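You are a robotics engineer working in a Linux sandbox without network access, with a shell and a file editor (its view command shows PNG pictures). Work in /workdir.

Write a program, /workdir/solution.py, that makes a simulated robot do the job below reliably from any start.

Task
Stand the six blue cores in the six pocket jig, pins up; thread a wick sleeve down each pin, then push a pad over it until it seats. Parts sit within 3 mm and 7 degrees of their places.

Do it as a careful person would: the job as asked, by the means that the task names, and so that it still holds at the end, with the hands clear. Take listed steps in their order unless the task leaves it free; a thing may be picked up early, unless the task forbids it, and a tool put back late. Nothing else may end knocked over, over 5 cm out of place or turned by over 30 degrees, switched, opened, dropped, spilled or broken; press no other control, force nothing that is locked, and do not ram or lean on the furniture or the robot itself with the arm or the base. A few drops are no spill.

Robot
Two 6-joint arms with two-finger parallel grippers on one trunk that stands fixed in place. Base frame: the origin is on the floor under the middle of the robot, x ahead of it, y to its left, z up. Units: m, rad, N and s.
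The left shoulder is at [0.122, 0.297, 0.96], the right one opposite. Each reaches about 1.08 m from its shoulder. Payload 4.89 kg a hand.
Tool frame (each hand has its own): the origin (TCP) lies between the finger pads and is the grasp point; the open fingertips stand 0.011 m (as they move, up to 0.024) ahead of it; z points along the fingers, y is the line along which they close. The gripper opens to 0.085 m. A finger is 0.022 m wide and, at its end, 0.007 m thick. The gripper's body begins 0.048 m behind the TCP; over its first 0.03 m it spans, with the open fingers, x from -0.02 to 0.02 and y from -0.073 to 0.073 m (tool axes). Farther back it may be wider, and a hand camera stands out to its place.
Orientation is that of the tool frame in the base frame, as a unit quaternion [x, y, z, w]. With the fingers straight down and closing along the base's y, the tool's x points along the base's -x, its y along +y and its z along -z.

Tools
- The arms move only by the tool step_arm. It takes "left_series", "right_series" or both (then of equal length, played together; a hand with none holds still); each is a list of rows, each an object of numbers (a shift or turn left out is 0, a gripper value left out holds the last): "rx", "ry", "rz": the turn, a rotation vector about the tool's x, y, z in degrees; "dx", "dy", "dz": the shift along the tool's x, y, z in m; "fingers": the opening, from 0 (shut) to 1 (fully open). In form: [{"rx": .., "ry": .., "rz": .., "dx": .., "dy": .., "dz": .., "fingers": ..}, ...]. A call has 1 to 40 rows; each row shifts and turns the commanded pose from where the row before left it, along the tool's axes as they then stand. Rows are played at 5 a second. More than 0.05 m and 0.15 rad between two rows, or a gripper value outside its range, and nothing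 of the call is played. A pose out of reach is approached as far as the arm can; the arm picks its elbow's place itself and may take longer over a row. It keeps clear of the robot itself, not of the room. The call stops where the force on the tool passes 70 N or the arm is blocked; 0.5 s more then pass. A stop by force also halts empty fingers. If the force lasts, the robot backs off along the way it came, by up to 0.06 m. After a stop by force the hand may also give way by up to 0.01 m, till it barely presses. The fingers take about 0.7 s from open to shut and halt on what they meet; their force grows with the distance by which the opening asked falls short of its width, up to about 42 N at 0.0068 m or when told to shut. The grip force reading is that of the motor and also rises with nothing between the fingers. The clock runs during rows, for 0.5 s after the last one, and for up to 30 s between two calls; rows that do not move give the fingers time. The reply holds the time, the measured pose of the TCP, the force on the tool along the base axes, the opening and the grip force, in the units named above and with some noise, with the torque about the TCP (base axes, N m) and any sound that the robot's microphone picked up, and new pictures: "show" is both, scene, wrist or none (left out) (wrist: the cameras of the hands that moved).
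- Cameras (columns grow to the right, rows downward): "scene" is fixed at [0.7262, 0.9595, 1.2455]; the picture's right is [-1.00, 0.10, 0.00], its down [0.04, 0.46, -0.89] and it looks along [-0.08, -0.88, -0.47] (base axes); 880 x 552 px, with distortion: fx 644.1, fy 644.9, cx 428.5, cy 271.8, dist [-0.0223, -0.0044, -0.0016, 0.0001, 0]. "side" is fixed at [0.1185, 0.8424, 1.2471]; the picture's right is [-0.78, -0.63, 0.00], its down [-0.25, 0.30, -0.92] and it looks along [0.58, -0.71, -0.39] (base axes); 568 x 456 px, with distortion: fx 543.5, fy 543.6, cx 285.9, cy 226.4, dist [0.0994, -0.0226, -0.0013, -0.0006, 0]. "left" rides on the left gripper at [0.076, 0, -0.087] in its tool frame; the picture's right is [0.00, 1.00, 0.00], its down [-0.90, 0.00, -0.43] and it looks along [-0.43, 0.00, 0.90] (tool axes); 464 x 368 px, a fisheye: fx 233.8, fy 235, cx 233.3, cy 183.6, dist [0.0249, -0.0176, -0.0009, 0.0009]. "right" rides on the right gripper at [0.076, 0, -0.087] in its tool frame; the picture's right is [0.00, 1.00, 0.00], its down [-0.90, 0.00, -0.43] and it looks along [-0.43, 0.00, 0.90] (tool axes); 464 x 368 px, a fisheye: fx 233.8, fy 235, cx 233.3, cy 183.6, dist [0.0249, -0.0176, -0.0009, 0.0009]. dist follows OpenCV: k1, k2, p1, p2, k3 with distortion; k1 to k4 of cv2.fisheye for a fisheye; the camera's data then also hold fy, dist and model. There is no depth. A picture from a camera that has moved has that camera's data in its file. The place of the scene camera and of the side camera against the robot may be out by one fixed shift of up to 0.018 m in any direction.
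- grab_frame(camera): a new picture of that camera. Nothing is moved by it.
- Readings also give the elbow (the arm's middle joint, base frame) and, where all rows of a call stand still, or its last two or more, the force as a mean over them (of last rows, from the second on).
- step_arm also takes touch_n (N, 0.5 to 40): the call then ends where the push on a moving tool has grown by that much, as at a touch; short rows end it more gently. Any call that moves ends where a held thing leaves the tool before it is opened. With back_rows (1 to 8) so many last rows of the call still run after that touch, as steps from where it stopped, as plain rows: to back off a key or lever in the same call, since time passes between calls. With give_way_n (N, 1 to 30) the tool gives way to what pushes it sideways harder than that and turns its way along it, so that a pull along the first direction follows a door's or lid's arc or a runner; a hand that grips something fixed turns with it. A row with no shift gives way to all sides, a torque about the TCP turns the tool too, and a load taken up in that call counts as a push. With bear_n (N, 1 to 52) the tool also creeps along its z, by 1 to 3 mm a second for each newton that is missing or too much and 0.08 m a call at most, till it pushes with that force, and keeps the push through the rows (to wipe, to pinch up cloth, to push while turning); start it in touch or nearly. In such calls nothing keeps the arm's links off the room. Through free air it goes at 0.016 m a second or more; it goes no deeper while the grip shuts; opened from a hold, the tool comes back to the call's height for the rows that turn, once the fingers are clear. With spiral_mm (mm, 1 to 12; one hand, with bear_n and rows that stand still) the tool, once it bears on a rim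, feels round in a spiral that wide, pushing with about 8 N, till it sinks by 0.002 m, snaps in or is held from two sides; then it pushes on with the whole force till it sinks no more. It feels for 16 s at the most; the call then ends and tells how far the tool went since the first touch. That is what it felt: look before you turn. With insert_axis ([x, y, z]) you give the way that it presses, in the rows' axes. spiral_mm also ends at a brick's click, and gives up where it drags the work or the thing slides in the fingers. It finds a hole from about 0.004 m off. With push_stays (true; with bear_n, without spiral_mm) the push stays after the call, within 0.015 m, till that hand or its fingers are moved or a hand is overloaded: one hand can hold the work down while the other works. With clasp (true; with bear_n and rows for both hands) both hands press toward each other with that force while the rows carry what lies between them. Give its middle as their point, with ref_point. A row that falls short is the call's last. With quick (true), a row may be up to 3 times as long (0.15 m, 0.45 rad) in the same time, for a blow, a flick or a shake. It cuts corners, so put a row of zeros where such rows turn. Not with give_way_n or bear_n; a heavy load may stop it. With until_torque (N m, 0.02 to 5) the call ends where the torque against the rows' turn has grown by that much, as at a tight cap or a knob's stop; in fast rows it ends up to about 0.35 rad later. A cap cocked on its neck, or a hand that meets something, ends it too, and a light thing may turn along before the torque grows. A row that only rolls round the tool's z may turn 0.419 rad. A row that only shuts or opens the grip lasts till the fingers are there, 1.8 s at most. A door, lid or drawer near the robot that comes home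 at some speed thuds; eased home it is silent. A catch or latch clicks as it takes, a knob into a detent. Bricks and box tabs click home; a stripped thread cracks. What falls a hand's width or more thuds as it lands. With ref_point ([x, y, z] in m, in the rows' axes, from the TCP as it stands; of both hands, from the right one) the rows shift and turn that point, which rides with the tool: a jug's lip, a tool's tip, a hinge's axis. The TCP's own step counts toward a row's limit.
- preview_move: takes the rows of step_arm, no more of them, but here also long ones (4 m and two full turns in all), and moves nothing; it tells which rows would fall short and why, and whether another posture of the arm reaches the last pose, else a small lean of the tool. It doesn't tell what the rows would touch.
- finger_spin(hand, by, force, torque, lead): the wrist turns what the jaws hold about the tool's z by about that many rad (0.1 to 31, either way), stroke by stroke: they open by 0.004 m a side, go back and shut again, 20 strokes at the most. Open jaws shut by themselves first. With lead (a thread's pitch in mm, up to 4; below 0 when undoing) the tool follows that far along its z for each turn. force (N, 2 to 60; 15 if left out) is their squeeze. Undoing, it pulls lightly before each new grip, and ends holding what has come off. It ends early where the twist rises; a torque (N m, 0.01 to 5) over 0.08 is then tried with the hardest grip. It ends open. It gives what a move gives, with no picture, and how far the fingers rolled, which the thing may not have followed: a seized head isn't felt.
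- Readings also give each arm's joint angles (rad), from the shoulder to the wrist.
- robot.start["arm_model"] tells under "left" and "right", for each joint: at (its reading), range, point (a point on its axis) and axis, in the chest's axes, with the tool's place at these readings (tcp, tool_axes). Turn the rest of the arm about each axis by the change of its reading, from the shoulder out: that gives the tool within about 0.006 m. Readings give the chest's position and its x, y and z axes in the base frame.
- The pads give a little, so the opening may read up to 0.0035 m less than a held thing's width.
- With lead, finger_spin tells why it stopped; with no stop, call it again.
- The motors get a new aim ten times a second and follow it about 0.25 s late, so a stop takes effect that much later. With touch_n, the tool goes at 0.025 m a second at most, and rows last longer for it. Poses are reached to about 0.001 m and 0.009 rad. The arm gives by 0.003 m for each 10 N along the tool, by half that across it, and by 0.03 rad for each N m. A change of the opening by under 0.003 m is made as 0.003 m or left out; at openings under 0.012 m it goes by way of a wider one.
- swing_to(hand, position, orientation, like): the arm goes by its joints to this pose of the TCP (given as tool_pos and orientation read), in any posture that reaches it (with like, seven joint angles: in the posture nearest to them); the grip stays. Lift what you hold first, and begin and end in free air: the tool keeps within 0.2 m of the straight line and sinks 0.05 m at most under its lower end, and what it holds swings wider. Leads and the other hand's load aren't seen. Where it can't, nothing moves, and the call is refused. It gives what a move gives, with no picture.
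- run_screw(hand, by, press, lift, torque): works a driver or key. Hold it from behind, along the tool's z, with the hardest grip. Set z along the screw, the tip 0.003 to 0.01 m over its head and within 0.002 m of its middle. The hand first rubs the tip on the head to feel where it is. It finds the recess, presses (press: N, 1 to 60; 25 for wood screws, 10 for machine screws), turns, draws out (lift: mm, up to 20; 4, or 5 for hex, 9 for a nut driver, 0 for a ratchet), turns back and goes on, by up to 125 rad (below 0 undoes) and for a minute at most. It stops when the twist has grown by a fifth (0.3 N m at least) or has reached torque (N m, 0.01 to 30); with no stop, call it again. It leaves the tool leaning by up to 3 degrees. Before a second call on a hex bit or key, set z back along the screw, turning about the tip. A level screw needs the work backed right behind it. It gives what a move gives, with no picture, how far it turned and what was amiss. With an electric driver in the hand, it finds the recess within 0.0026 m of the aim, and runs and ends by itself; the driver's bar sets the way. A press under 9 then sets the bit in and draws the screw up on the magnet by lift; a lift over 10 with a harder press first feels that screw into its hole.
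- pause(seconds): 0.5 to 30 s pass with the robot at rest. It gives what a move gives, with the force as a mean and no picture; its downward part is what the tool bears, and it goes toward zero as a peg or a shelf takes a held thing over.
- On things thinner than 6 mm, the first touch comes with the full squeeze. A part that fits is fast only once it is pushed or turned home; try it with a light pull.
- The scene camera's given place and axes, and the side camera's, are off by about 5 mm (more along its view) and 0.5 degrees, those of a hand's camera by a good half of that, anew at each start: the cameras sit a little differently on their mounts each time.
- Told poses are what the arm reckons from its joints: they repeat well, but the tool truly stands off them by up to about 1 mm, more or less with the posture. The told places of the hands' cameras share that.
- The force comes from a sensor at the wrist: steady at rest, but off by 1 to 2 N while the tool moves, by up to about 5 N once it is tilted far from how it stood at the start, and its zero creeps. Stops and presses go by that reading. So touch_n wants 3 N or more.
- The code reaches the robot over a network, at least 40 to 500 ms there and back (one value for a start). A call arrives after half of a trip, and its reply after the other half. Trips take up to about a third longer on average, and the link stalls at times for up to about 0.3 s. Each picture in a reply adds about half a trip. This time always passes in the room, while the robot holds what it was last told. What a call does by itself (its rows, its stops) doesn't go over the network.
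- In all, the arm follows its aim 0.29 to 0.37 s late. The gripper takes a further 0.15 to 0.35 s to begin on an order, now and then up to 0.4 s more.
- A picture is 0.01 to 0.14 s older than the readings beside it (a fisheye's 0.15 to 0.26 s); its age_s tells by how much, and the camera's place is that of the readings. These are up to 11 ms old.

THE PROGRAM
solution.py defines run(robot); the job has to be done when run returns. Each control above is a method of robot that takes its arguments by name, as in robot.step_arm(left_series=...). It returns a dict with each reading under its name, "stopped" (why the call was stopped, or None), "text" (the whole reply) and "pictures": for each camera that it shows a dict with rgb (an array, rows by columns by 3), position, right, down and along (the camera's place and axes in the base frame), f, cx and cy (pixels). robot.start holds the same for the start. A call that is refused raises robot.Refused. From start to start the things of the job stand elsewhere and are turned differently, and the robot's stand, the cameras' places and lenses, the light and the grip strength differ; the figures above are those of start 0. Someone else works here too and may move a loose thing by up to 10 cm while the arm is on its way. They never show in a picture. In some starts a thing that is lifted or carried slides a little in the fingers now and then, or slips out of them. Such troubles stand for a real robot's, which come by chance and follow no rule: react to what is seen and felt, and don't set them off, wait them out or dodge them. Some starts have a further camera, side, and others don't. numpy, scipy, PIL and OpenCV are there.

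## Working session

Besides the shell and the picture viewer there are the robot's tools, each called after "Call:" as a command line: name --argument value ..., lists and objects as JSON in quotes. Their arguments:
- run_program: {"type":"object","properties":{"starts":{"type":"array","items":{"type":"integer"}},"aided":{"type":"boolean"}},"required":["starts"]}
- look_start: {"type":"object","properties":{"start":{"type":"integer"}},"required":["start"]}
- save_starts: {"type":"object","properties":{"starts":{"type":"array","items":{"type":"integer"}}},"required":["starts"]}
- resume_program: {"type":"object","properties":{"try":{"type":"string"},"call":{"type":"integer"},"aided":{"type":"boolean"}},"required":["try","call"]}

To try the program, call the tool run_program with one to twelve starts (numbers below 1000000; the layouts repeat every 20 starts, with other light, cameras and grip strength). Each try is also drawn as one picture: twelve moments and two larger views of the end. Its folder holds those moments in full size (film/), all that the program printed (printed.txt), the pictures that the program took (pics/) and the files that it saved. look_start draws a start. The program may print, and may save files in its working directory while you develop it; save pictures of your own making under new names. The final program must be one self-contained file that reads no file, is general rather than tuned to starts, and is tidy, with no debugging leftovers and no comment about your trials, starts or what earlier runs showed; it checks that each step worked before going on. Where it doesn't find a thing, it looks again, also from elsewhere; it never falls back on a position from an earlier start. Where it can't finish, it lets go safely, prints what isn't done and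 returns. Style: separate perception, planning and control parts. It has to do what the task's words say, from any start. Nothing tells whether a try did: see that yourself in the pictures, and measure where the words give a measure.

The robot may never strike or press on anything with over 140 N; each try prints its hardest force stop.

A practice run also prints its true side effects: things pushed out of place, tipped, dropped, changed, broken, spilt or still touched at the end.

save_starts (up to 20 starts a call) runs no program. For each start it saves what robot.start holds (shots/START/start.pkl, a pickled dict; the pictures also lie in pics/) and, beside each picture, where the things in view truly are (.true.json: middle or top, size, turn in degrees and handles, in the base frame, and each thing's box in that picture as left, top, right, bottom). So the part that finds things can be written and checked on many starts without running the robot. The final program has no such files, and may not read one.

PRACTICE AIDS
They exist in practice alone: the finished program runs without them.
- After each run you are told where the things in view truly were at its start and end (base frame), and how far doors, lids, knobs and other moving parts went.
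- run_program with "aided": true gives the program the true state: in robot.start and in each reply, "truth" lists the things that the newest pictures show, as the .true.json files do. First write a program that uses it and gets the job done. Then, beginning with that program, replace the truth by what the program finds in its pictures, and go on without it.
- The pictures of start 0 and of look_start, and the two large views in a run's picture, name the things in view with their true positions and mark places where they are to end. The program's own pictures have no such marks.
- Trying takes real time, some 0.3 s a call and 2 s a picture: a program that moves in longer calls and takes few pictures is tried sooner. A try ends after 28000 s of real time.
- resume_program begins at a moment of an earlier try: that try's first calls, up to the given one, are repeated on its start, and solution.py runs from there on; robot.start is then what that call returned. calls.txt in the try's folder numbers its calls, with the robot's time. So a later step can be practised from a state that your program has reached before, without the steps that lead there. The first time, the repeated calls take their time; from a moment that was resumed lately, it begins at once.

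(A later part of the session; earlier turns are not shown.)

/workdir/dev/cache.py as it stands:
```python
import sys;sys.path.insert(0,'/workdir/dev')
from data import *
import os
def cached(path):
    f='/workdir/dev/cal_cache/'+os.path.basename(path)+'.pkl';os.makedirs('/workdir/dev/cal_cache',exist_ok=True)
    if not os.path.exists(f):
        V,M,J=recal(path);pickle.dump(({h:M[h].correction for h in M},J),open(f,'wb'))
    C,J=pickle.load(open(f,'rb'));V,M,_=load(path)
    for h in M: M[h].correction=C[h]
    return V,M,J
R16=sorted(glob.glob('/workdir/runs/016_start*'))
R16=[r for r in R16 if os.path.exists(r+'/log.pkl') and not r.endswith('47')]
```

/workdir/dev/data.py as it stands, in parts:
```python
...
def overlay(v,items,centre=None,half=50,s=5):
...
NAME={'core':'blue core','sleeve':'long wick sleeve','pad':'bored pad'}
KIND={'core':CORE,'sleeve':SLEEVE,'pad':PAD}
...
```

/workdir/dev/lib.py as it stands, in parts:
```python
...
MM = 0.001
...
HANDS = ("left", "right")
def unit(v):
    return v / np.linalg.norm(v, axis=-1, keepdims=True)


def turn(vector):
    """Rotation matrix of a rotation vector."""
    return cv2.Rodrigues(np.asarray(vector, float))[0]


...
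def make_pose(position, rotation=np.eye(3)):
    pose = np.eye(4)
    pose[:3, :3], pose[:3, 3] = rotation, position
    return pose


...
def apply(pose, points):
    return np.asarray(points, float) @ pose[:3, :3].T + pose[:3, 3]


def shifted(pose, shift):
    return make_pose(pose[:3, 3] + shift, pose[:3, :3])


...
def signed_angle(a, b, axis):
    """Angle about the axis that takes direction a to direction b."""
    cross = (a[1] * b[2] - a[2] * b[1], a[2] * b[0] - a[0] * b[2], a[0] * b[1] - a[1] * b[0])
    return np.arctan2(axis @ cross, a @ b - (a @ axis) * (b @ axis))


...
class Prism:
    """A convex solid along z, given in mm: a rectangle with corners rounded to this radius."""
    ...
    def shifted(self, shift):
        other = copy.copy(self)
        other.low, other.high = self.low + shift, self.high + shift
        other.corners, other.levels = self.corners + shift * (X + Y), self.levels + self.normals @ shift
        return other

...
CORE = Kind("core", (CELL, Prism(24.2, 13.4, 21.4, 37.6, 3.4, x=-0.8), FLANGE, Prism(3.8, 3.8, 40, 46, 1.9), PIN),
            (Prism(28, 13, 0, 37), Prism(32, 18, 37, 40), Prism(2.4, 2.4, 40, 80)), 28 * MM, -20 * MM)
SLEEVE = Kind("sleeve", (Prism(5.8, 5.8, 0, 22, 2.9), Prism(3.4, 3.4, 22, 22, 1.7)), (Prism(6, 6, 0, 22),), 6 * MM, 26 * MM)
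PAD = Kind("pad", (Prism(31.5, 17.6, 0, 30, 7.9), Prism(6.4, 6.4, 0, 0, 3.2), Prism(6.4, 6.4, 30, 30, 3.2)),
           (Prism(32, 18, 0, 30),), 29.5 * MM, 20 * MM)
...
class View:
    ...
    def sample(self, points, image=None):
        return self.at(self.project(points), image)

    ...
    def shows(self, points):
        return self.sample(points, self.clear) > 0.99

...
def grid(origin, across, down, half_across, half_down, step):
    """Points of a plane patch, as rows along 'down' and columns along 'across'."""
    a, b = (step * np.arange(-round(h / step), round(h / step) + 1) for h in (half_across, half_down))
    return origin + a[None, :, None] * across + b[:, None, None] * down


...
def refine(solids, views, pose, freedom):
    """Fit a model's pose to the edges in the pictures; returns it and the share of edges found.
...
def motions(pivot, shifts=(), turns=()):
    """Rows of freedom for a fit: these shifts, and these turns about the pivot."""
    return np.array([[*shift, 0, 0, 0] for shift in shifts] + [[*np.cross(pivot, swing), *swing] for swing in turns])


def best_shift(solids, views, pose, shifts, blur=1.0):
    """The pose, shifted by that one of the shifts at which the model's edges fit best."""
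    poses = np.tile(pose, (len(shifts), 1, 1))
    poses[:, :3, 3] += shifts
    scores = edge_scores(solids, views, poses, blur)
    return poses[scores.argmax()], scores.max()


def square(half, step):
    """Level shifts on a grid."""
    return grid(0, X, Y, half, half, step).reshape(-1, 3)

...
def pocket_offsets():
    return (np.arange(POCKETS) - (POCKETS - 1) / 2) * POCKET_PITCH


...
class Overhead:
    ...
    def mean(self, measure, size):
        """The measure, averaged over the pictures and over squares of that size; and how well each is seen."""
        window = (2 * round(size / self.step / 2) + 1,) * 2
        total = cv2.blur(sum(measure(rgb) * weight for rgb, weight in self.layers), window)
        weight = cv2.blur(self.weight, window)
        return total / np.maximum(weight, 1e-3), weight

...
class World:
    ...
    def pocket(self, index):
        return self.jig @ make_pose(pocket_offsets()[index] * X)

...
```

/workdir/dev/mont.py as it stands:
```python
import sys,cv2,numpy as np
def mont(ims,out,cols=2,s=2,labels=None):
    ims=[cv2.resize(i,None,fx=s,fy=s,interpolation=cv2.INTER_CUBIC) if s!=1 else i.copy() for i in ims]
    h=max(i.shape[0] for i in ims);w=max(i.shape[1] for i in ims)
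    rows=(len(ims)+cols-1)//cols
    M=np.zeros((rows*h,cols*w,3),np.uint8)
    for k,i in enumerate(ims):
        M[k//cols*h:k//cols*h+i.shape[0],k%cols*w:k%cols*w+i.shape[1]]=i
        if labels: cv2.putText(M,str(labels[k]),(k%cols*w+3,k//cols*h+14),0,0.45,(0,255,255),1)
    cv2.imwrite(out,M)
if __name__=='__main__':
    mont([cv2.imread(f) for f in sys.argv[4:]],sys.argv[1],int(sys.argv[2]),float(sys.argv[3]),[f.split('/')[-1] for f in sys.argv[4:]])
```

View /tmp/m.png

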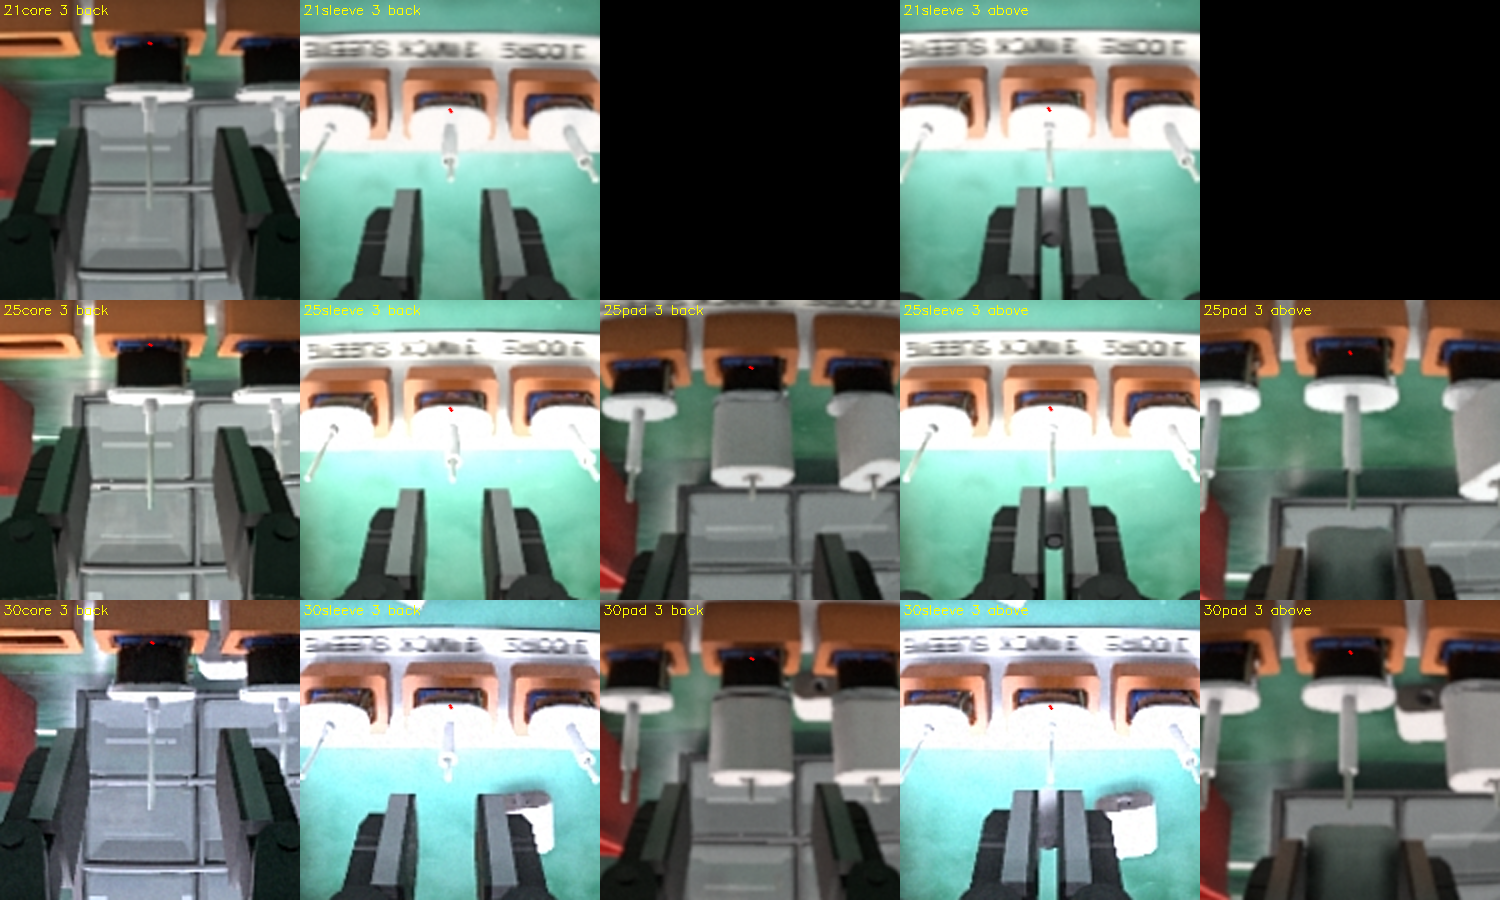

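```bash
cd /workdir && cat > dev/t_stack.py <<'EOF'
from cache import *
from mont import mont
what=sys.argv[1];kind=KIND[what];ims=[];lab=[];POS=[];NEG=[]
def read_stack(views,pocket,kind):
    looks={CORE:CORE.looks[1:],SLEEVE:SLEEVE.looks[:1],PAD:PAD.looks[:1]}[kind]
    seat=shifted(pocket,kind.seat*Z)
    shifts=np.array([(x,0,z) for x in np.arange(-2,2.1,0.5) for z in np.arange(-1,33,1.5)])*MM@pocket[:3,:3].T
    yaws={CORE:(0,180),SLEEVE:(0,),PAD:range(0,180,10)}[kind]
    trials=sorted((best_shift(looks,views,seat@make_pose(0,turn(Z*np.radians(y))),shifts) for y in yaws),key=second,reverse=True)
    return max((refine(looks,views,P,motions(P[:3,3],(0.7*MM*X,0.7*MM*Y,2*MM*Z),[0.08*Z])) for P,_ in trials[:3]),key=second),looks
neg={'core':'cal','sleeve':'check core','pad':'check sleeve'}[what]
for r in R16:
    V,M,J=cached(r)
    for v in V:
        if v.tag not in(neg,'check '+what): continue
        for i in range(6):
            P=J[v.hand]@make_pose(pocket_offsets()[i]*X);d=v.eye-apply(P,Z*0.035)
            el=np.degrees(np.arcsin(unit(d)[2]))
            if el>45 or abs(d[1])>0.06 or not v.shows(apply(P,np.outer([0,.03,.06],Z))).all(): continue
            (Q,s),looks=read_stack([v],P,kind)
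            h=((Q-P)[2,3]-kind.seat)*1000;yaw=(np.degrees(signed_angle(P[:3,0],Q[:3,0],Z))+90)%180-90
            T=[o for o in v.truth if o['name']==NAME[what] and np.linalg.norm(np.array(o['centre'])[:2]-P[:2,3])<0.005]
            if v.tag==neg: NEG.append([s,h,el,np.linalg.norm(d)*1000])
            elif T:
                th=(T[0]['centre'][2]-kind.length/2-0.786-kind.seat)*1000;ty=(T[0]['yaw'])%180-90
                POS.append([s,h-th,(yaw-ty+90)%180-90,el,np.linalg.norm(d)*1000])
                if abs(h-th)>2 or (kind is not SLEEVE and abs(POS[-1][2])>3): ims.append(overlay(v,[(looks,Q)],apply(P,Z*0.035),50,3));lab.append('%s %.2f h%.1f/%.0f y%.0f/%.0f'%(r[-2:],s,h,th,yaw,ty))
            else: print(r[-2:],i,'no truth',round(s,2),round(h,1),round(yaw))
print(len(POS),len(NEG));print(np.percentile(POS,[0,5,50,95,100],axis=0));print(np.percentile(NEG,[0,5,50,95,100],axis=0))
if ims: mont(ims[:10],'/tmp/m_%s.png'%what,5,1,lab)
print(len(ims))
EOF
for k in core sleeve pad; do python3 dev/t_stack.py $k | tail -32; done
```

```text
34 4 no truth 0.2 -2.1 0
35 36
[[  0.41  -0.22  -1.08  25.84 172.56]
 [  0.46  -0.06  -1.03  26.06 173.5 ]
 [  0.52   0.43  -0.03  27.11 179.95]
 [  0.59   1.14   0.83  28.37 185.22]
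 [  0.6    1.29   0.92  28.56 186.1 ]]
[[  0.14  -3.54  24.76 156.72]
 [  0.15  -3.47  24.87 156.94]
 [  0.26  -2.48  26.52 164.32]
 [  0.3   31.19  28.19 169.28]
 [  0.31  32.9   28.85 170.  ]]
0
31 2 no truth 0.27 3.3 0
34 4 no truth 0.09 9.6 0
39 1 no truth 0.42 2.0 0
33 36
[[  0.39  -1.3   -7.99  25.88 171.71]
 [  0.45  -0.84  -6.77  26.1  172.8 ]
 [  0.61  -0.22   0.03  27.11 179.21]
 [  0.66   1.51  20.39  28.66 187.09]
 [  0.67   1.99  22.98  28.7  188.1 ]]
[[  0.08  -0.97  25.84 172.56]
 [  0.11   0.02  26.06 173.51]
 [  0.33   6.09  27.11 179.8 ]
 [  0.43  12.69  28.36 185.19]
 [  0.45  14.19  28.56 186.1 ]]
0
21 3 no truth 0.24 -0.5 -19
21 1 no truth 0.23 -2.3 0
21 2 no truth 0.22 9.6 1
22 1 no truth 0.28 31.6 -81
22 2 no truth 0.25 -1.5 18
25 1 no truth 0.26 31.7 -78
28 1 no truth 0.27 -0.3 -1
30 1 no truth 0.24 31.9 -89
30 2 no truth 0.25 -2.3 0
31 1 no truth 0.24 -0.9 -1
31 2 no truth 0.21 -2.1 0
34 4 no truth 0.25 23.5 10
34 1 no truth 0.25 31.6 -80
37 1 no truth 0.29 31.7 -78
37 2 no truth 0.29 -0.4 0
39 1 no truth 0.25 31.8 -88
39 2 no truth 0.28 -0.2 0
19 36
[[  0.4   -0.91 -17.85  25.71 170.99]
 [  0.44  -0.89 -11.52  25.74 171.91]
 [  0.51  -0.34  -1.03  27.04 178.72]
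 [  0.58   0.29   9.39  27.78 184.79]
 [  0.59   0.37  13.31  28.54 185.54]]
[[  0.22  -2.21  25.88 171.71]
 [  0.23  -2.16  26.   172.86]
 [  0.27  -0.45  27.11 179.71]
 [  0.31  31.89  28.66 186.93]
 [  0.34  32.64  28.7  188.1 ]]
13
```

View /tmp/m_pad.png

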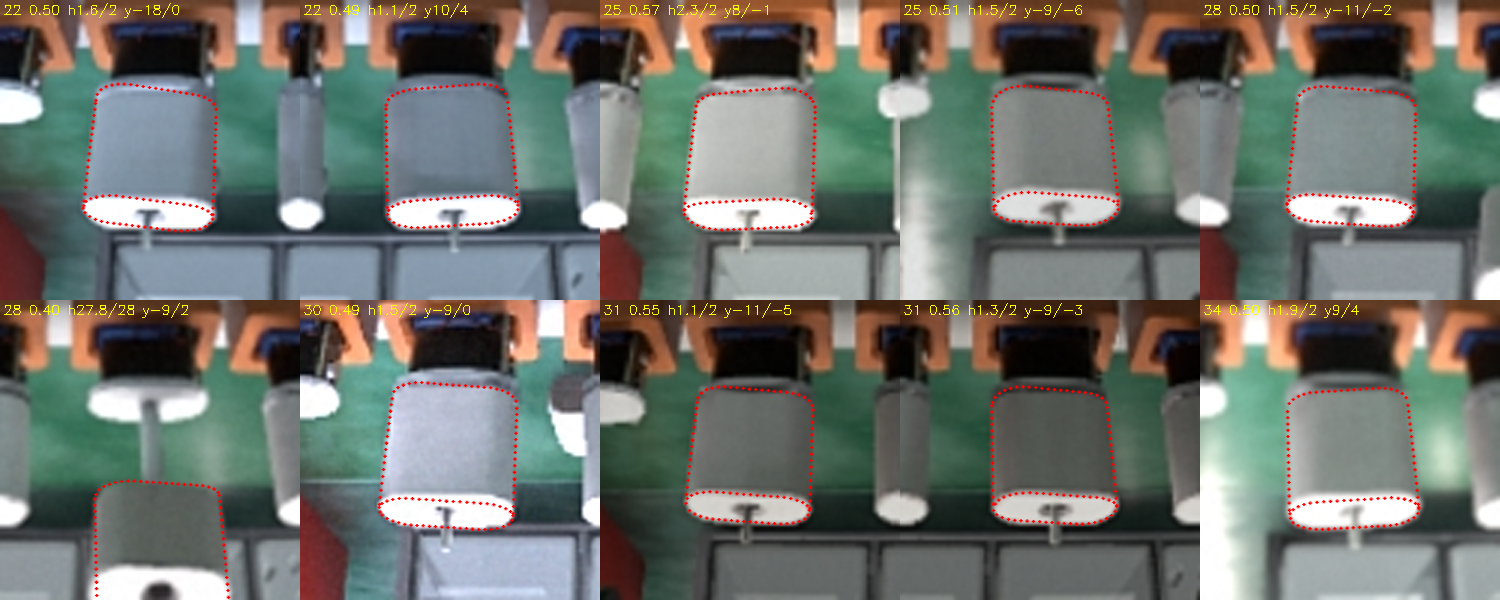

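```bash
cd /workdir && cat > dev/t_stack2.py <<'EOF'
from cache import *
from mont import mont
ims=[];lab=[];POS=[];NEG=[]
def sleeve_lead(v,pocket):
    shifts=np.outer(np.arange(-1.5,1.6,0.25)*MM,pocket[:3,0])
    a,b=(best_shift([Prism(w,w,28,46,w/2)],[v],pocket,shifts,0.6)[1] for w in(5.8,2.4))
    return a,b,a-b
for r in R16:
    V,M,J=cached(r)
    for v in V:
        if v.tag not in('check core','check sleeve'): continue
        for i in range(6):
            P=J[v.hand]@make_pose(pocket_offsets()[i]*X);d=v.eye-apply(P,Z*0.035)
            el=np.degrees(np.arcsin(unit(d)[2]))
            if el>45 or abs(d[1])>0.06 or not v.shows(apply(P,np.outer([0,.03,.06],Z))).all(): continue
            T=[o for o in v.truth if o['name']==NAME['sleeve'] and np.linalg.norm(np.array(o['centre'])[:2]-P[:2,3])<0.005]
            if v.tag=='check core': NEG.append(sleeve_lead(v,P))
            elif T: POS.append(sleeve_lead(v,P))
            else: print(r[-2:],i,np.round(sleeve_lead(v,P),2))
print(np.percentile(POS,[0,5,50,95,100],axis=0));print(np.percentile(NEG,[0,5,50,95,100],axis=0))
E=[]
for r in R16:
    V,M,J=cached(r)
    for h in HANDS:
        vs=[v for v in V if v.tag=='check pad' and v.hand==h]
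        if len(vs)<2: continue
        for i in range(6):
            P=J[h]@make_pose(pocket_offsets()[i]*X);d=vs[0].eye-apply(P,Z*0.035)
            T=[o for v in vs for o in v.truth if o['name']==NAME['pad'] and np.linalg.norm(np.array(o['centre'])[:2]-P[:2,3])<0.005]
            if abs(d[1])>0.06 or not T: continue
            th=(T[0]['centre'][2]-0.015-0.806);ty=(T[0]['yaw'])%180-90;row=[]
            for looks,use in (((PAD.looks[0],),vs),((PAD.looks[0],),vs[:1]),((Prism(31.5,17.6,30,30,7.9),),vs[:1]),((Prism(31.5,17.6,30,30,7.9),),vs)):
                seat=shifted(P,(0.02+th)*Z)
                trials=sorted((best_shift(looks,use,seat@make_pose(0,turn(Z*np.radians(y))),square(MM,MM/2)) for y in range(0,180,6)),key=second,reverse=True)
                Q,s=max((refine(looks,use,Q,motions(Q[:3,3],(0.7*MM*X,0.7*MM*Y,1*MM*Z),[0.08*Z])) for Q,_ in trials[:3]),key=second)
                yaw=(np.degrees(signed_angle(P[:3,0],Q[:3,0],Z))+90)%180-90;row+=[s,(yaw-ty+90)%180-90]
            E.append(row)
            if abs(row[5])>2.5: ims.append(overlay(vs[0],[(looks,Q)],apply(P,Z*0.035),50,3));lab.append('%s y%.0f/%.0f'%(r[-2:],yaw,ty))
print(np.percentile(E,[0,5,50,95,100],axis=0),len(E))
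if ims: mont(ims[:10],'/tmp/m.png',5,1,lab)
print(len(ims))
EOF
python3 dev/t_stack2.py
```

```text
31 2 [ 0.35  0.45 -0.09]
34 4 [0.14 0.1  0.05]
39 1 [ 0.53  0.66 -0.13]
[[ 0.43  0.4  -0.23]
 [ 0.44  0.42 -0.16]
 [ 0.54  0.48  0.03]
 [ 0.61  0.64  0.16]
 [ 0.66  0.66  0.24]]
[[ 0.15  0.08 -0.29]
 [ 0.31  0.41 -0.28]
 [ 0.37  0.56 -0.17]
 [ 0.48  0.66 -0.07]
 [ 0.52  0.67  0.07]]
[[ 0.27 -7.9   0.19 -4.35  0.17 -6.64  0.19 -2.6 ]
 [ 0.45 -4.85  0.45 -3.73  0.43 -3.57  0.43 -2.5 ]
 [ 0.53  0.69  0.54  0.52  0.59  0.12  0.56 -0.03]
 [ 0.56  5.82  0.62  8.54  0.7  13.14  0.67  8.76]
 [ 0.57  6.8   0.62 13.35  0.72 76.33  0.68 34.41]] 19
7
```

View /tmp/m.png

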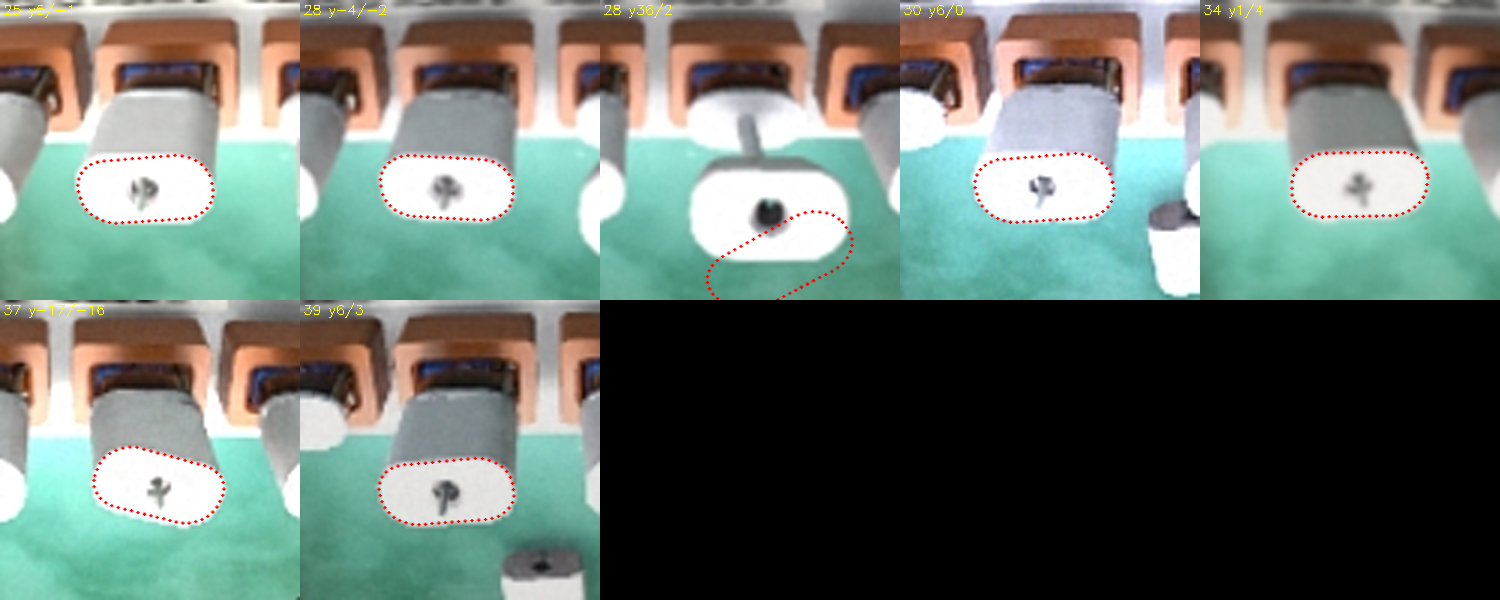

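```bash
cd /workdir && cat > dev/t_stack3.py <<'EOF'
from cache import *
from mont import mont
ims=[];lab=[];POS=[];NEG=[]
def stem(v,pocket):
    across=unit(np.cross(Z,v.eye-pocket[:3,3]))
    patch=v.sample(grid(apply(pocket,Z*39*MM),across,Z,8*MM,7*MM,0.25*MM))
    hue=patch/ (patch.sum(-1,keepdims=True)+30)
    out=[]
    for im in(patch,hue):
        back=np.linspace(im[:,:8].mean(1),im[:,-8:].mean(1),im.shape[1],axis=1)
        d=np.median(np.linalg.norm(im-back,axis=-1),axis=0)
        out.append((d>0.4*d.max()).sum()*0.25)
    d=np.median(np.linalg.norm(np.gradient(patch,axis=1),axis=-1),axis=0)
    k=np.flatnonzero(d>0.5*d.max());out.append((k[-1]-k[0])*0.25)
    return out,patch
for r in R16:
    V,M,J=cached(r)
    for v in V:
        if v.tag not in('check core','check sleeve'): continue
        for i in range(6):
            P=J[v.hand]@make_pose(pocket_offsets()[i]*X);d=v.eye-apply(P,Z*0.035)
            el=np.degrees(np.arcsin(unit(d)[2]))
            if el>45 or abs(d[1])>0.06 or not v.shows(apply(P,np.outer([0,.03,.06],Z))).all(): continue
            T=[o for o in v.truth if o['name']==NAME['sleeve'] and np.linalg.norm(np.array(o['centre'])[:2]-P[:2,3])<0.005]
            w,p=stem(v,P)
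            if v.tag=='check core': NEG.append(w)
            elif T: POS.append(w)
            else: print(r[-2:],i,w)
            ims.append(np.clip(p[::-1,:,::-1],0,255).astype(np.uint8));lab.append('%.0f'%w[0])
print(np.percentile(POS,[0,5,50,95,100],axis=0));print(np.percentile(NEG,[0,5,50,95,100],axis=0))
mont(ims,'/tmp/m2.png',16,1.2,lab)
EOF
python3 dev/t_stack3.py
```

```text
31 2 [np.float64(8.5), np.float64(7.25), np.float64(4.25)]
34 4 [np.float64(12.25), np.float64(13.0), np.float64(14.0)]
39 1 [np.float64(6.5), np.float64(8.0), np.float64(4.25)]
[[ 3.75  6.    0.5 ]
 [ 4.4   6.25  0.75]
 [ 5.75  7.25  6.5 ]
 [ 9.    8.95  7.6 ]
 [10.25 10.    7.75]]
[[ 2.25  3.    0.25]
 [ 2.25  3.19  1.88]
 [ 3.25  4.38  3.75]
 [11.38 10.31 10.56]
 [12.25 11.5  14.75]]
```

View /tmp/m2.png

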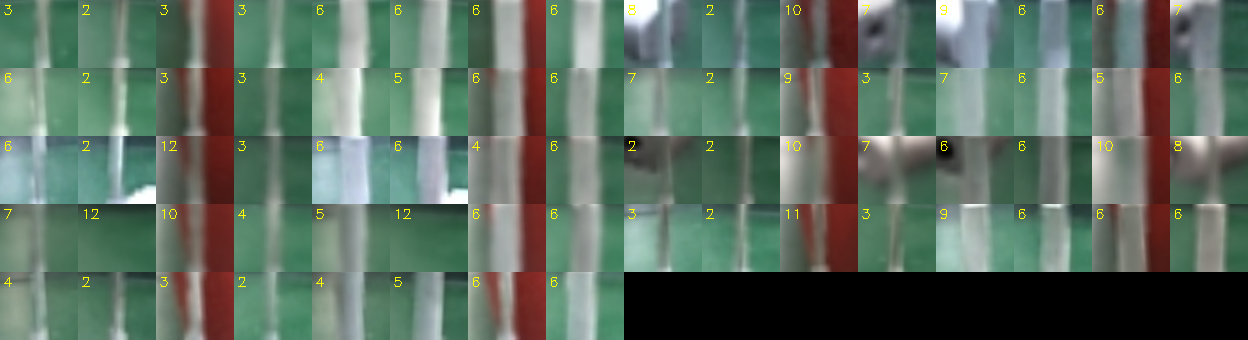

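```bash
cd /workdir && cat > dev/t_stack4.py <<'EOF'
from cache import *
from mont import mont
POS=[];NEG=[]
def stem(v,pocket):
    step=0.25*MM
    across=unit(np.cross(Z,v.eye-pocket[:3,3]))
    patch=v.sample(grid(apply(pocket,Z*38*MM),across,Z,6*MM,8*MM,step))
    out=[]
    for k in(0,0.1,0.25):
        light=patch.sum(-1,keepdims=True)+30
        im=np.dstack([patch/light,k*np.log(light)])
        g=np.median(np.linalg.norm(np.gradient(im,axis=1),axis=-1),axis=0)
        c=np.arange(-6,7)+len(g)//2
        S=[np.minimum(g[c-h],g[c+h]).max() for h in(13,5)]
        out.append(S[0]/sum(S))
    return out
for r in R16:
    V,M,J=cached(r)
    for v in V:
        if v.tag not in('check core','check sleeve'): continue
        for i in range(6):
            P=J[v.hand]@make_pose(pocket_offsets()[i]*X);d=v.eye-apply(P,Z*0.035)
            el=np.degrees(np.arcsin(unit(d)[2]))
            if el>45 or abs(d[1])>0.06 or not v.shows(apply(P,np.outer([0,.03,.06],Z))).all(): continue
            T=[o for o in v.truth if o['name']==NAME['sleeve'] and np.linalg.norm(np.array(o['centre'])[:2]-P[:2,3])<0.005]
            w=stem(v,P)
            if v.tag=='check core': NEG.append(w)
            elif T: POS.append(w)
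            else: print(r[-2:],i,np.round(w,2))
print(np.percentile(POS,[0,5,50,95,100],axis=0));print(np.percentile(NEG,[0,5,50,90,95,100],axis=0))
E=[]
for r in R16:
    V,M,J=cached(r)
    for h in HANDS:
        vs=[v for v in V if v.tag=='check pad' and v.hand==h]
        if len(vs)<2: continue
        for i in range(6):
            P=J[h]@make_pose(pocket_offsets()[i]*X);d=vs[0].eye-apply(P,Z*0.035)
            T=[o for v in vs for o in v.truth if o['name']==NAME['pad'] and np.linalg.norm(np.array(o['centre'])[:2]-P[:2,3])<0.005]
            if abs(d[1])>0.06 or not T: continue
            th=(T[0]['centre'][2]-0.015-0.806);ty=(T[0]['yaw'])%180-90;row=[]
            if th>0.01: continue
            for g in (0,0.8,1.6,2.4):
                looks=(Prism(31.5+g,17.6+g,30,30,7.9+g/2),);use=vs[:1]
                seat=shifted(P,(0.02+th)*Z)
                trials=sorted((best_shift(looks,use,seat@make_pose(0,turn(Z*np.radians(y))),square(2*MM,MM/2)) for y in range(0,180,6)),key=second,reverse=True)
                Q,s=max((refine(looks,use,Q,motions(Q[:3,3],(1.5*MM*X,1.5*MM*Y),[0.1*Z])) for Q,_ in trials[:3]),key=second)
                yaw=(np.degrees(signed_angle(P[:3,0],Q[:3,0],Z))+90)%180-90;row+=[s,(yaw-ty+90)%180-90]
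            k=np.argmax(row[::2]);E.append(row+row[2*k:2*k+2])
print(np.percentile(E,[0,5,50,95,100],axis=0),len(E))
EOF
python3 dev/t_stack4.py
```

```text
31 2 [0.28 0.26 0.26]
34 4 [0.56 0.54 0.53]
39 1 [0.44 0.42 0.36]
[[0.51 0.51 0.36]
 [0.56 0.52 0.48]
 [0.81 0.79 0.79]
 [0.91 0.9  0.9 ]
 [0.92 0.92 0.94]]
[[0.13 0.13 0.13]
 [0.14 0.13 0.13]
 [0.27 0.25 0.23]
 [0.49 0.43 0.4 ]
 [0.52 0.45 0.48]
 [0.58 0.57 0.55]]
[[ 0.46 -2.99  0.59 -2.67  0.55 -2.07  0.42 -5.99  0.61 -2.67]
 [ 0.47 -2.19  0.64 -1.85  0.59 -1.77  0.43 -4.87  0.64 -1.85]
 [ 0.6  -0.17  0.72 -0.25  0.65 -0.34  0.49  1.01  0.73 -0.19]
 [ 0.71  5.74  0.76  0.88  0.7   0.89  0.59  4.88  0.76  0.88]
 [ 0.72  6.85  0.77  1.93  0.73  1.73  0.6   5.2   0.77  1.93]] 18
```

```bash
cd /workdir && grep -h "left the tool\|held thing" runs/016_*/moves.txt | cut -c1-220 | head -20; echo; grep -A7 "^[0-9.]* pad" runs/016_start25/trace.txt | cut -c1-170 | head -60; grep -h "SLIP" runs/016_*/trace.txt | cut -c1-150 | head -50
```

```text
146 359.6 right 1 0.32941176470588235 {} [ 711.  -131.9  786.6] [-0.1, 1.1, 0.8] 0.0307 stopped in row 1 (right hand): the held thing left the tool; []
156 383.3 right 1 0.32941176470588235 {} [ 618.7 -216.9  788. ] [-0.2, 0.8, 0.6] 0.0295 stopped in row 1 (right hand): the held thing left the tool; []
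109 294.1 right 5 None {'show': 'wrist'} [667.1 -18.5 839.9] [-0.5, -0.7, -1.3] 0.0 stopped in row 5 (right hand): the held thing left the tool; []
146 392.8 left 1 0.32941176470588235 {} [667.3 183.2 784.6] [-1.1, 0.3, -1.7] 0.0319 stopped in row 1 (left hand): the held thing left the tool;  []
177 475.9 right 25 None {'show': 'wrist'} [ 668.8 -368.2  846.6] [2.7, -3.3, -1.4] 0.0267 stopped in row 1 (right hand): the held thing left the tool; []
154 403.7 right 1 0.32941176470588235 {} [ 576.9 -195.7  786.5] [2.5, 1.5, 0.6] 0.029 stopped in row 1 (right hand): the held thing left the tool; []
125 345.0 left 1 0.32941176470588235 {} [538.3 103.6 789.3] [-0.1, -1.4, 0.3] 0.0283 stopped in row 1 (left hand): the held thing left the tool;  []
143 399.0 right 12 None {'touch_n': 3} [669.3 131.3 862.8] [2.0, -1.1, -0.4] 0.0283 stopped in row 4 (right hand): the held thing left the tool; []
125 340.7 left 1 0.32941176470588235 {} [620.    4.8 788.5] [-1.0, 0.1, 0.3] 0.0288 stopped in row 1 (left hand): the held thing left the tool;  []
136 373.0 right 1 0.32941176470588235 {} [640.1 -89.5 788.2] [2.4, -0.8, -0.1] 0.0288 stopped in row 1 (right hand): the held thing left the tool; []
165 411.4 right 1 0.32941176470588235 {} [ 576.  -126.3  787. ] [1.5, -1.8, -0.6] 0.0296 stopped in row 1 (right hand): the held thing left the tool; []
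136 377.0 right 1 0.32941176470588235 {} [ 682.9 -149.3  787. ] [0.4, 0.6, -1.0] 0.0288 stopped in row 1 (right hand): the held thing left the tool; []
123 309.7 right 1 0.32941176470588235 {} [468.6 -41.3 785.2] [-1.2, -0.3, 0.8] 0.0293 stopped in row 1 (right hand): the held thing left the tool; []
128 318.6 right 5 None {'show': 'wrist'} [529.3 -85.  809.1] [-1.1, -1.4, 0.7] 0.0284 stopped in row 2 (right hand): the held thing left the tool; []
136 340.7 right 1 0.32941176470588235 {} [ 625.2 -235.6  786.7] [-1.0, 0.4, 1.1] 0.0313 stopped in row 1 (right hand): the held thing left the tool; []
154 393.4 right 1 None {'show': 'wrist'} [672.4  84.  835.1] [-0.3, 0.0, 2.4] 0.0281 stopped in row 1 (right hand): the held thing left the tool; []

393.0 pad 5 right [ 589. -199.  769.]
405.6   ok lifted [ 0.5  -0.21 -0.56] tool [-0.02  0.09  0.77] (-103.0, 90) 25.7
412.9   ok above [ 1.21 -0.04 -0.23] tool [-0.69 -0.04  1.02] (90.0, 0) 25.7
416.3   insert False [-0.04  0.1   0.79] [1.4 2.1 0. ]
417.4   ok in [ 1.11 -0.14 -0.73] tool [-0.26 -0.14  1.3 ] (90.0, 0) 25.7
421.0   result (array([  0.,  -2., -21.]), 90.0, 9)
421.0 pad 4 right [ 719. -261.  769.]
430.9   ok lifted [ 1.55 -0.02 -0.93] tool [-0.43 -0.15  1.74] (-85.0, 90) 26.7
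438.4   SLIP above [ 2.45  0.46 -1.97] tool [ 0.35 -0.47  3.13] (90.0, 4) 26.7
442.1   insert True [ 0.42  0.56 23.22] [1.5 2.  0.1]
443.2   SLIP in [ 2.15 -0.04 -0.47] tool [1.19 0.03 1.85] (90.0, 6) 27.7
446.9   result (array([ 0.,  0., -0.]), 158.0, 0)
446.9 pad 3 right [ 642. -282.  769.]
464.9   ok lifted [-0.18 -0.46  0.72] tool [ 0.19  0.2  -0.83] (-46.0, 90) 26.4
472.7   SLIP above [ 2.5  -0.53 -1.95] tool [-0.38 -0.54  3.14] (90.0, 1) 26.4
476.5   insert True [ 0.46 -1.03 23.74] [1.5 2.2 0.5]
477.6   SLIP in [ 1.9   0.27 -2.15] tool [0.19 0.26 2.86] (90.0, 1) 26.4
481.1   result (array([ 0.,  0., -0.]), 89.0, 0)
481.1 pad 2 right [ 787. -383.  769.]
493.9   ok lifted [ 0.72 -0.67 -0.77] tool [0.11 0.31 1.2 ] (-115.0, 90) 26.4
501.4   ok above [ 0.01  0.43 -1.09] tool [0.76 0.43 0.78] (90.0, 0) 26.4
503.8   insert True [ 0.26  0.6  24.49] [1.3 2.1 0. ]
504.9   ok in [ 0.63 -0.47 -0.  ] tool [-0.45 -0.46  0.45] (90.0, 0) 26.7
508.5   result (array([ 0.,  0., -0.]), 84.0, 0)
144.7   SLIP lifted [ 0.37 -0.46  2.13] tool [-1.6  -0.52 -1.43] (-79.0, 86) 27.6
211.6   SLIP lifted [ 2.69 -0.4   0.98] tool [-2.69 -0.39 -1.  ] (-90.0, 1) 5.5
214.7   SLIP above [2.19 0.1  1.68] tool [-2.18  0.11 -1.7 ] (-90.0, 0) 5.5
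221.6   SLIP in [1.9  0.1  1.28] tool [-1.91  0.09 -1.28] (-89.0, 1) 5.5
348.8   SLIP lifted [  88.33 -120.08  -39.86] tool [-130.03  -37.89  -73.93] (16.0, 90) 28.3
367.3   SLIP above [ 2.13 -0.08  0.1 ] tool [-1.58 -0.07  1.44] (-89.0, 180) 28.8
385.0   SLIP lifted [153.03 -63.03 -41.08] tool [-62.64 101.57 121.81] (38.0, 90) 28.3
403.3   SLIP above [ 1.9  -0.15 -1.45] tool [0.31 0.14 2.37] (90.0, 0) 28.3
408.2   SLIP in [ 2.   -0.05 -1.55] tool [0.31 0.04 2.51] (90.0, 0) 28.3
111.0   SLIP above [ 3.22 -0.9  -3.17] tool [ 0.32 -0.89  4.51] (99.0, 1) 25.5
128.9   SLIP in [ 3.38 -0.79 -2.56] tool [-0.2  -0.81  4.23] (100.0, 1) 25.2
150.9   SLIP above [ 3.16  0.07 -2.26] tool [-0.62  0.05  3.83] (90.0, 3) 27.5
155.8   SLIP in [ 2.54 -0.23 -1.8 ] tool [-0.52 -0.25  3.07] (90.0, 3) 27.5
177.6   SLIP above [ 2.51 -0.19 -3.06] tool [-0.75  0.21  3.88] (90.0, 5) 27.3
185.6   SLIP in [ 2.22 -0.8  -2.69] tool [-0.66  0.78  3.43] (90.0, 3) 27.3
202.2   SLIP lifted [0.99 0.33 1.86] tool [ 0.29  0.34 -2.09] (89.0, 86) 27.5
207.8   SLIP above [-1.62 -0.39  1.64] tool [-0.21 -0.39 -2.3 ] (90.0, 0) 27.5
212.3   SLIP in [-1.62 -0.5   1.44] tool [-0.06 -0.51 -2.17] (90.0, 1) 27.5
294.1   SLIP lifted [  8.71   4.45 -40.92] tool [-8.4   4.34 40.99] (-68.0, 90) 0.0
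394.7   SLIP lifted [2.19 2.22 2.39] tool [ 3.9 -0.2  0.5] (-48.0, 90) 28.7
401.6   SLIP above [-1.27  0.01 -1.9 ] tool [ 2.24 -0.    0.45] (90.0, 0) 28.4
407.3   SLIP in [-0.93 -0.15 -2.08] tool [ 2.13 -0.16  0.81] (90.0, 1) 28.4
499.5   SLIP in [-3.7  -0.12 -1.63] tool [ 3.86  0.74 -0.96] (102.0, 21) 26.7
61.3   SLIP above [ 2.19 -0.44 -3.6 ] tool [ 1.36 -0.45  3.98] (101.0, 3) 25.7
78.5   SLIP in [ 1.59 -0.59 -4.2 ] tool [ 2.2  -0.57  3.91] (101.0, 3) 25.7
438.4   SLIP above [ 2.45  0.46 -1.97] tool [ 0.35 -0.47  3.13] (90.0, 4) 26.7
443.2   SLIP in [ 2.15 -0.04 -0.47] tool [1.19 0.03 1.85] (90.0, 6) 27.7
472.7   SLIP above [ 2.5  -0.53 -1.95] tool [-0.38 -0.54  3.14] (90.0, 1) 26.4
477.6   SLIP in [ 1.9   0.27 -2.15] tool [0.19 0.26 2.86] (90.0, 1) 26.4
219.8   SLIP lifted [-2.    0.05 -0.62] tool [2.   0.06 0.62] (-94.0, 1) 5.7
223.0   SLIP above [-2.   -0.85 -0.72] tool [ 2.   -0.84  0.71] (-94.0, 1) 5.7
346.8   SLIP lifted [ 0.22 -0.63 -2.35] tool [-1.28 -0.4   2.04] (163.0, 90) 28.3
352.9   SLIP above [ 3.3  -0.5  -0.25] tool [-2.15 -0.5   2.51] (89.0, 1) 28.3
358.1   SLIP in [ 3.43 -0.7  -0.6 ] tool [-2.   -0.7   2.85] (89.0, 1) 28.3
373.4   SLIP lifted [155.74 145.31  14.18] tool [ 160.38  -52.85 -130.6 ] (88.0, 0) 28.9
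388.4   SLIP lifted [-0.42  0.57  2.23] tool [-0.94 -0.28 -2.13] (-166.0, 90) 28.3
400.0   SLIP in [-2.79 -0.27  1.86] tool [-0.35  0.27 -3.33] (89.0, 11) 28.9
177.2   SLIP above [ 3.14 -0.4  -0.7 ] tool [1.72 0.37 2.72] (90.0, 0) 27.6
181.7   SLIP in [ 1.94 -0.01 -0.8 ] tool [0.8  0.01 1.94] (90.0, 0) 27.6
348.5   SLIP above [2.09 0.27 0.15] tool [-1.32  0.27  1.63] (89.0, 1) 28.4
354.1   SLIP in [2.19 0.37 0.55] tool [-1.71  0.37  1.48] (89.0, 0) 28.4
374.9   SLIP lifted [ 44.68 -71.23 -40.6 ] tool [63.81 68.15 -0.81] (97.0, 90) 28.4
395.0   SLIP above [-1.05  0.57 -1.97] tool [-2.13 -0.56  0.65] (-90.0, 179) 27.2
400.7   SLIP in [-1.27  0.04 -2.  ] tool [-2.31 -0.04  0.52] (-90.0, 180) 27.2
113.6   SLIP above [1.55 0.39 1.34] tool [-2.02  0.4   0.32] (88.0, 1) 27.7
162.5   SLIP lifted [-1.05  0.61  1.7 ] tool [-0.21  0.02 -2.07] (-119.0, 86) 27.7
169.5   SLIP above [-1.54  0.45  1.34] tool [-0.14 -0.44 -2.04] (90.0, 0) 27.7
297.4   SLIP lifted [-2.4   0.05  1.28] tool [ 2.4   0.04 -1.28] (-89.0, 1) 5.7
300.6   SLIP above [-2.2   0.55  0.88] tool [ 2.2   0.54 -0.88] (-89.0, 0) 5.7
305.5   SLIP in [-2.6   0.2   0.98] tool [ 2.6   0.19 -0.98] (-89.0, 0) 5.7
```

```bash
cd /workdir && cat runs/014_start4/trace.txt | cut -c1-200 | head -50; echo; grep -h "MOVED\|PATH STOP\|TROUBLE\|touch on" runs/016_*/trace.txt | cut -c1-200
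```

```text
299.8  push [0.1 0.7 0.6] [ 0.3 -0.3  0. ] {'centre': [0.79, 0.179, 0.823], 'yaw': 89.0, 'tilt': 0, 'foot_top_z': [0.808, 0.838]}
301.0  push [ 0.   0.5 -0.5] [ 0.5 -0.2 -0.4] {'centre': [0.79, 0.179, 0.823], 'yaw': 89.0, 'tilt': 0, 'foot_top_z': [0.808, 0.838]}
302.1  push [ 0.1  0.4 -0.9] [ 1.1 -0.2  2.3] {'centre': [0.79, 0.179, 0.822], 'yaw': 89.0, 'tilt': 0, 'foot_top_z': [0.807, 0.837]}
303.3  push [ 0.3  0.6 -1.7] [0.3 0.2 4.8] {'centre': [0.791, 0.179, 0.821], 'yaw': 89.0, 'tilt': 0, 'foot_top_z': [0.806, 0.836]}
304.5  push [ 0.3  0.6 -1.7] [0.3 0.1 5.8] {'centre': [0.791, 0.179, 0.821], 'yaw': 89.0, 'tilt': 0, 'foot_top_z': [0.806, 0.836]}
305.6  push [ 0.5  0.6 -1.8] [-0.5  0.3 10.1] {'centre': [0.791, 0.179, 0.821], 'yaw': 89.0, 'tilt': 0, 'foot_top_z': [0.806, 0.836]}
306.8  push [ 0.4  0.6 -1.8] [-1.   0.4 11.8] {'centre': [0.791, 0.179, 0.821], 'yaw': 89.0, 'tilt': 0, 'foot_top_z': [0.806, 0.836]}
307.9  push [ 0.3  0.7 -1.9] [-0.8 -0.1 15.3] {'centre': [0.791, 0.18, 0.821], 'yaw': 89.0, 'tilt': 0, 'foot_top_z': [0.806, 0.836]}
309.1  push [ 0.7  0.6 -1.9] [-1.9  0.2 17.2] {'centre': [0.791, 0.179, 0.821], 'yaw': 89.0, 'tilt': 1, 'foot_top_z': [0.806, 0.836]}
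310.2  push [ 0.5  0.7 -1.9] [-1.5 -0.1 19.4] {'centre': [0.791, 0.18, 0.821], 'yaw': 89.0, 'tilt': 0, 'foot_top_z': [0.806, 0.836]}
311.4  push [ 0.5  0.7 -2. ] [-2.3 -0.1 23. ] {'centre': [0.791, 0.18, 0.821], 'yaw': 89.0, 'tilt': 0, 'foot_top_z': [0.806, 0.836]}
312.6  push [ 1.3  0.6 -2.1] [-3.5  0.5 24.9] {'centre': [0.791, 0.179, 0.821], 'yaw': 89.0, 'tilt': 1, 'foot_top_z': [0.806, 0.836]}
313.7  push [ 1.2  0.6 -2.2] [-3.5 -0.2 28.3] {'centre': [0.791, 0.179, 0.821], 'yaw': 89.0, 'tilt': 1, 'foot_top_z': [0.806, 0.836]}
314.9  push [ 1.1  0.7 -2.2] [-3.8  0.3 30.5] {'centre': [0.791, 0.18, 0.821], 'yaw': 89.0, 'tilt': 1, 'foot_top_z': [0.806, 0.836]}
315.9 None
318.1 [790.5 180.  903.2] {'centre': [0.79, 0.18, 0.822], 'yaw': 89.0, 'tilt': 0, 'foot_top_z': [0.807, 0.837]} None {'centre': [0.79, 0.18, 0.806], 'yaw': 90.0, 'tilt': 0, 'foot_top_z': [0.766, 0.846
323.8 0.03 33.2 0.1
325.3 0.03 29.2 0.1
326.4 0.03 27.6 2.2
327.5  pull [-0.3  -0.1   1.25] [ 0.5 -0.3 -0.3] {'centre': [0.79, 0.179, 0.823], 'yaw': 89.0, 'tilt': 1, 'foot_top_z': [0.807, 0.838]} {'centre': [0.79, 0.179, 0.807], 'yaw': 90.0, 'tilt': 1, 'foot_t
328.7  pull [-0.1  -0.2   3.45] [ 0.1 -0.4 -1. ] {'centre': [0.79, 0.179, 0.825], 'yaw': 89.0, 'tilt': 1, 'foot_top_z': [0.809, 0.84]} {'centre': [0.79, 0.179, 0.809], 'yaw': 90.0, 'tilt': 1, 'foot_to
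329.8  pull [-0.4  -0.2   5.45] [ 0.1 -0.2 -1.4] {'centre': [0.79, 0.179, 0.827], 'yaw': 89.0, 'tilt': 1, 'foot_top_z': [0.811, 0.842]} {'centre': [0.79, 0.179, 0.811], 'yaw': 90.0, 'tilt': 1, 'foot_t
331.0  pull [-0.2  -0.1   7.25] [ 0.  -0.6 -1.4] {'centre': [0.79, 0.179, 0.829], 'yaw': 89.0, 'tilt': 1, 'foot_top_z': [0.813, 0.844]} {'centre': [0.79, 0.179, 0.813], 'yaw': 90.0, 'tilt': 1, 'foot_t
332.2  pull [-0.3  -0.5   9.25] [ 0.3 -0.4 -1. ] {'centre': [0.79, 0.179, 0.831], 'yaw': 89.0, 'tilt': 1, 'foot_top_z': [0.815, 0.846]} {'centre': [0.79, 0.179, 0.815], 'yaw': 90.0, 'tilt': 1, 'foot_t
334.4 {'centre': [0.79, 0.18, 0.822], 'yaw': 89.0, 'tilt': 0, 'foot_top_z': [0.807, 0.837]} {'centre': [0.79, 0.18, 0.806], 'yaw': 90.0, 'tilt': 0, 'foot_top_z': [0.766, 0.846]}
335.8 50 False
341.6 0.03 31.2 0.2
343.6 {'centre': [0.625, 0.096, 0.769], 'yaw': 22.0, 'tilt': 90, 'foot_top_z': [0.76, 0.779]} 31.6 0.1

343.5 MOVED? []
378.5 MOVED? []
136.4 MOVED? [(array([688., 430., 773.]), 117.0, 86)]
475.9 PATH STOP stopped in row 1 (right hand): the held thing left the tool; the commanded pose is now the measured one
367.1 MOVED? []
368.2 MOVED? []
354.2 MOVED? []
214.0 MOVED? [(array([565., 149., 776.]), -97.0, 0)]
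304.8 MOVED? []
336.3 MOVED? []
51.8 TROUBLE no path
51.8 TROUBLE no path
51.8 TROUBLE no path
51.8 TROUBLE no path
51.8 TROUBLE no path
51.8 TROUBLE no path
```

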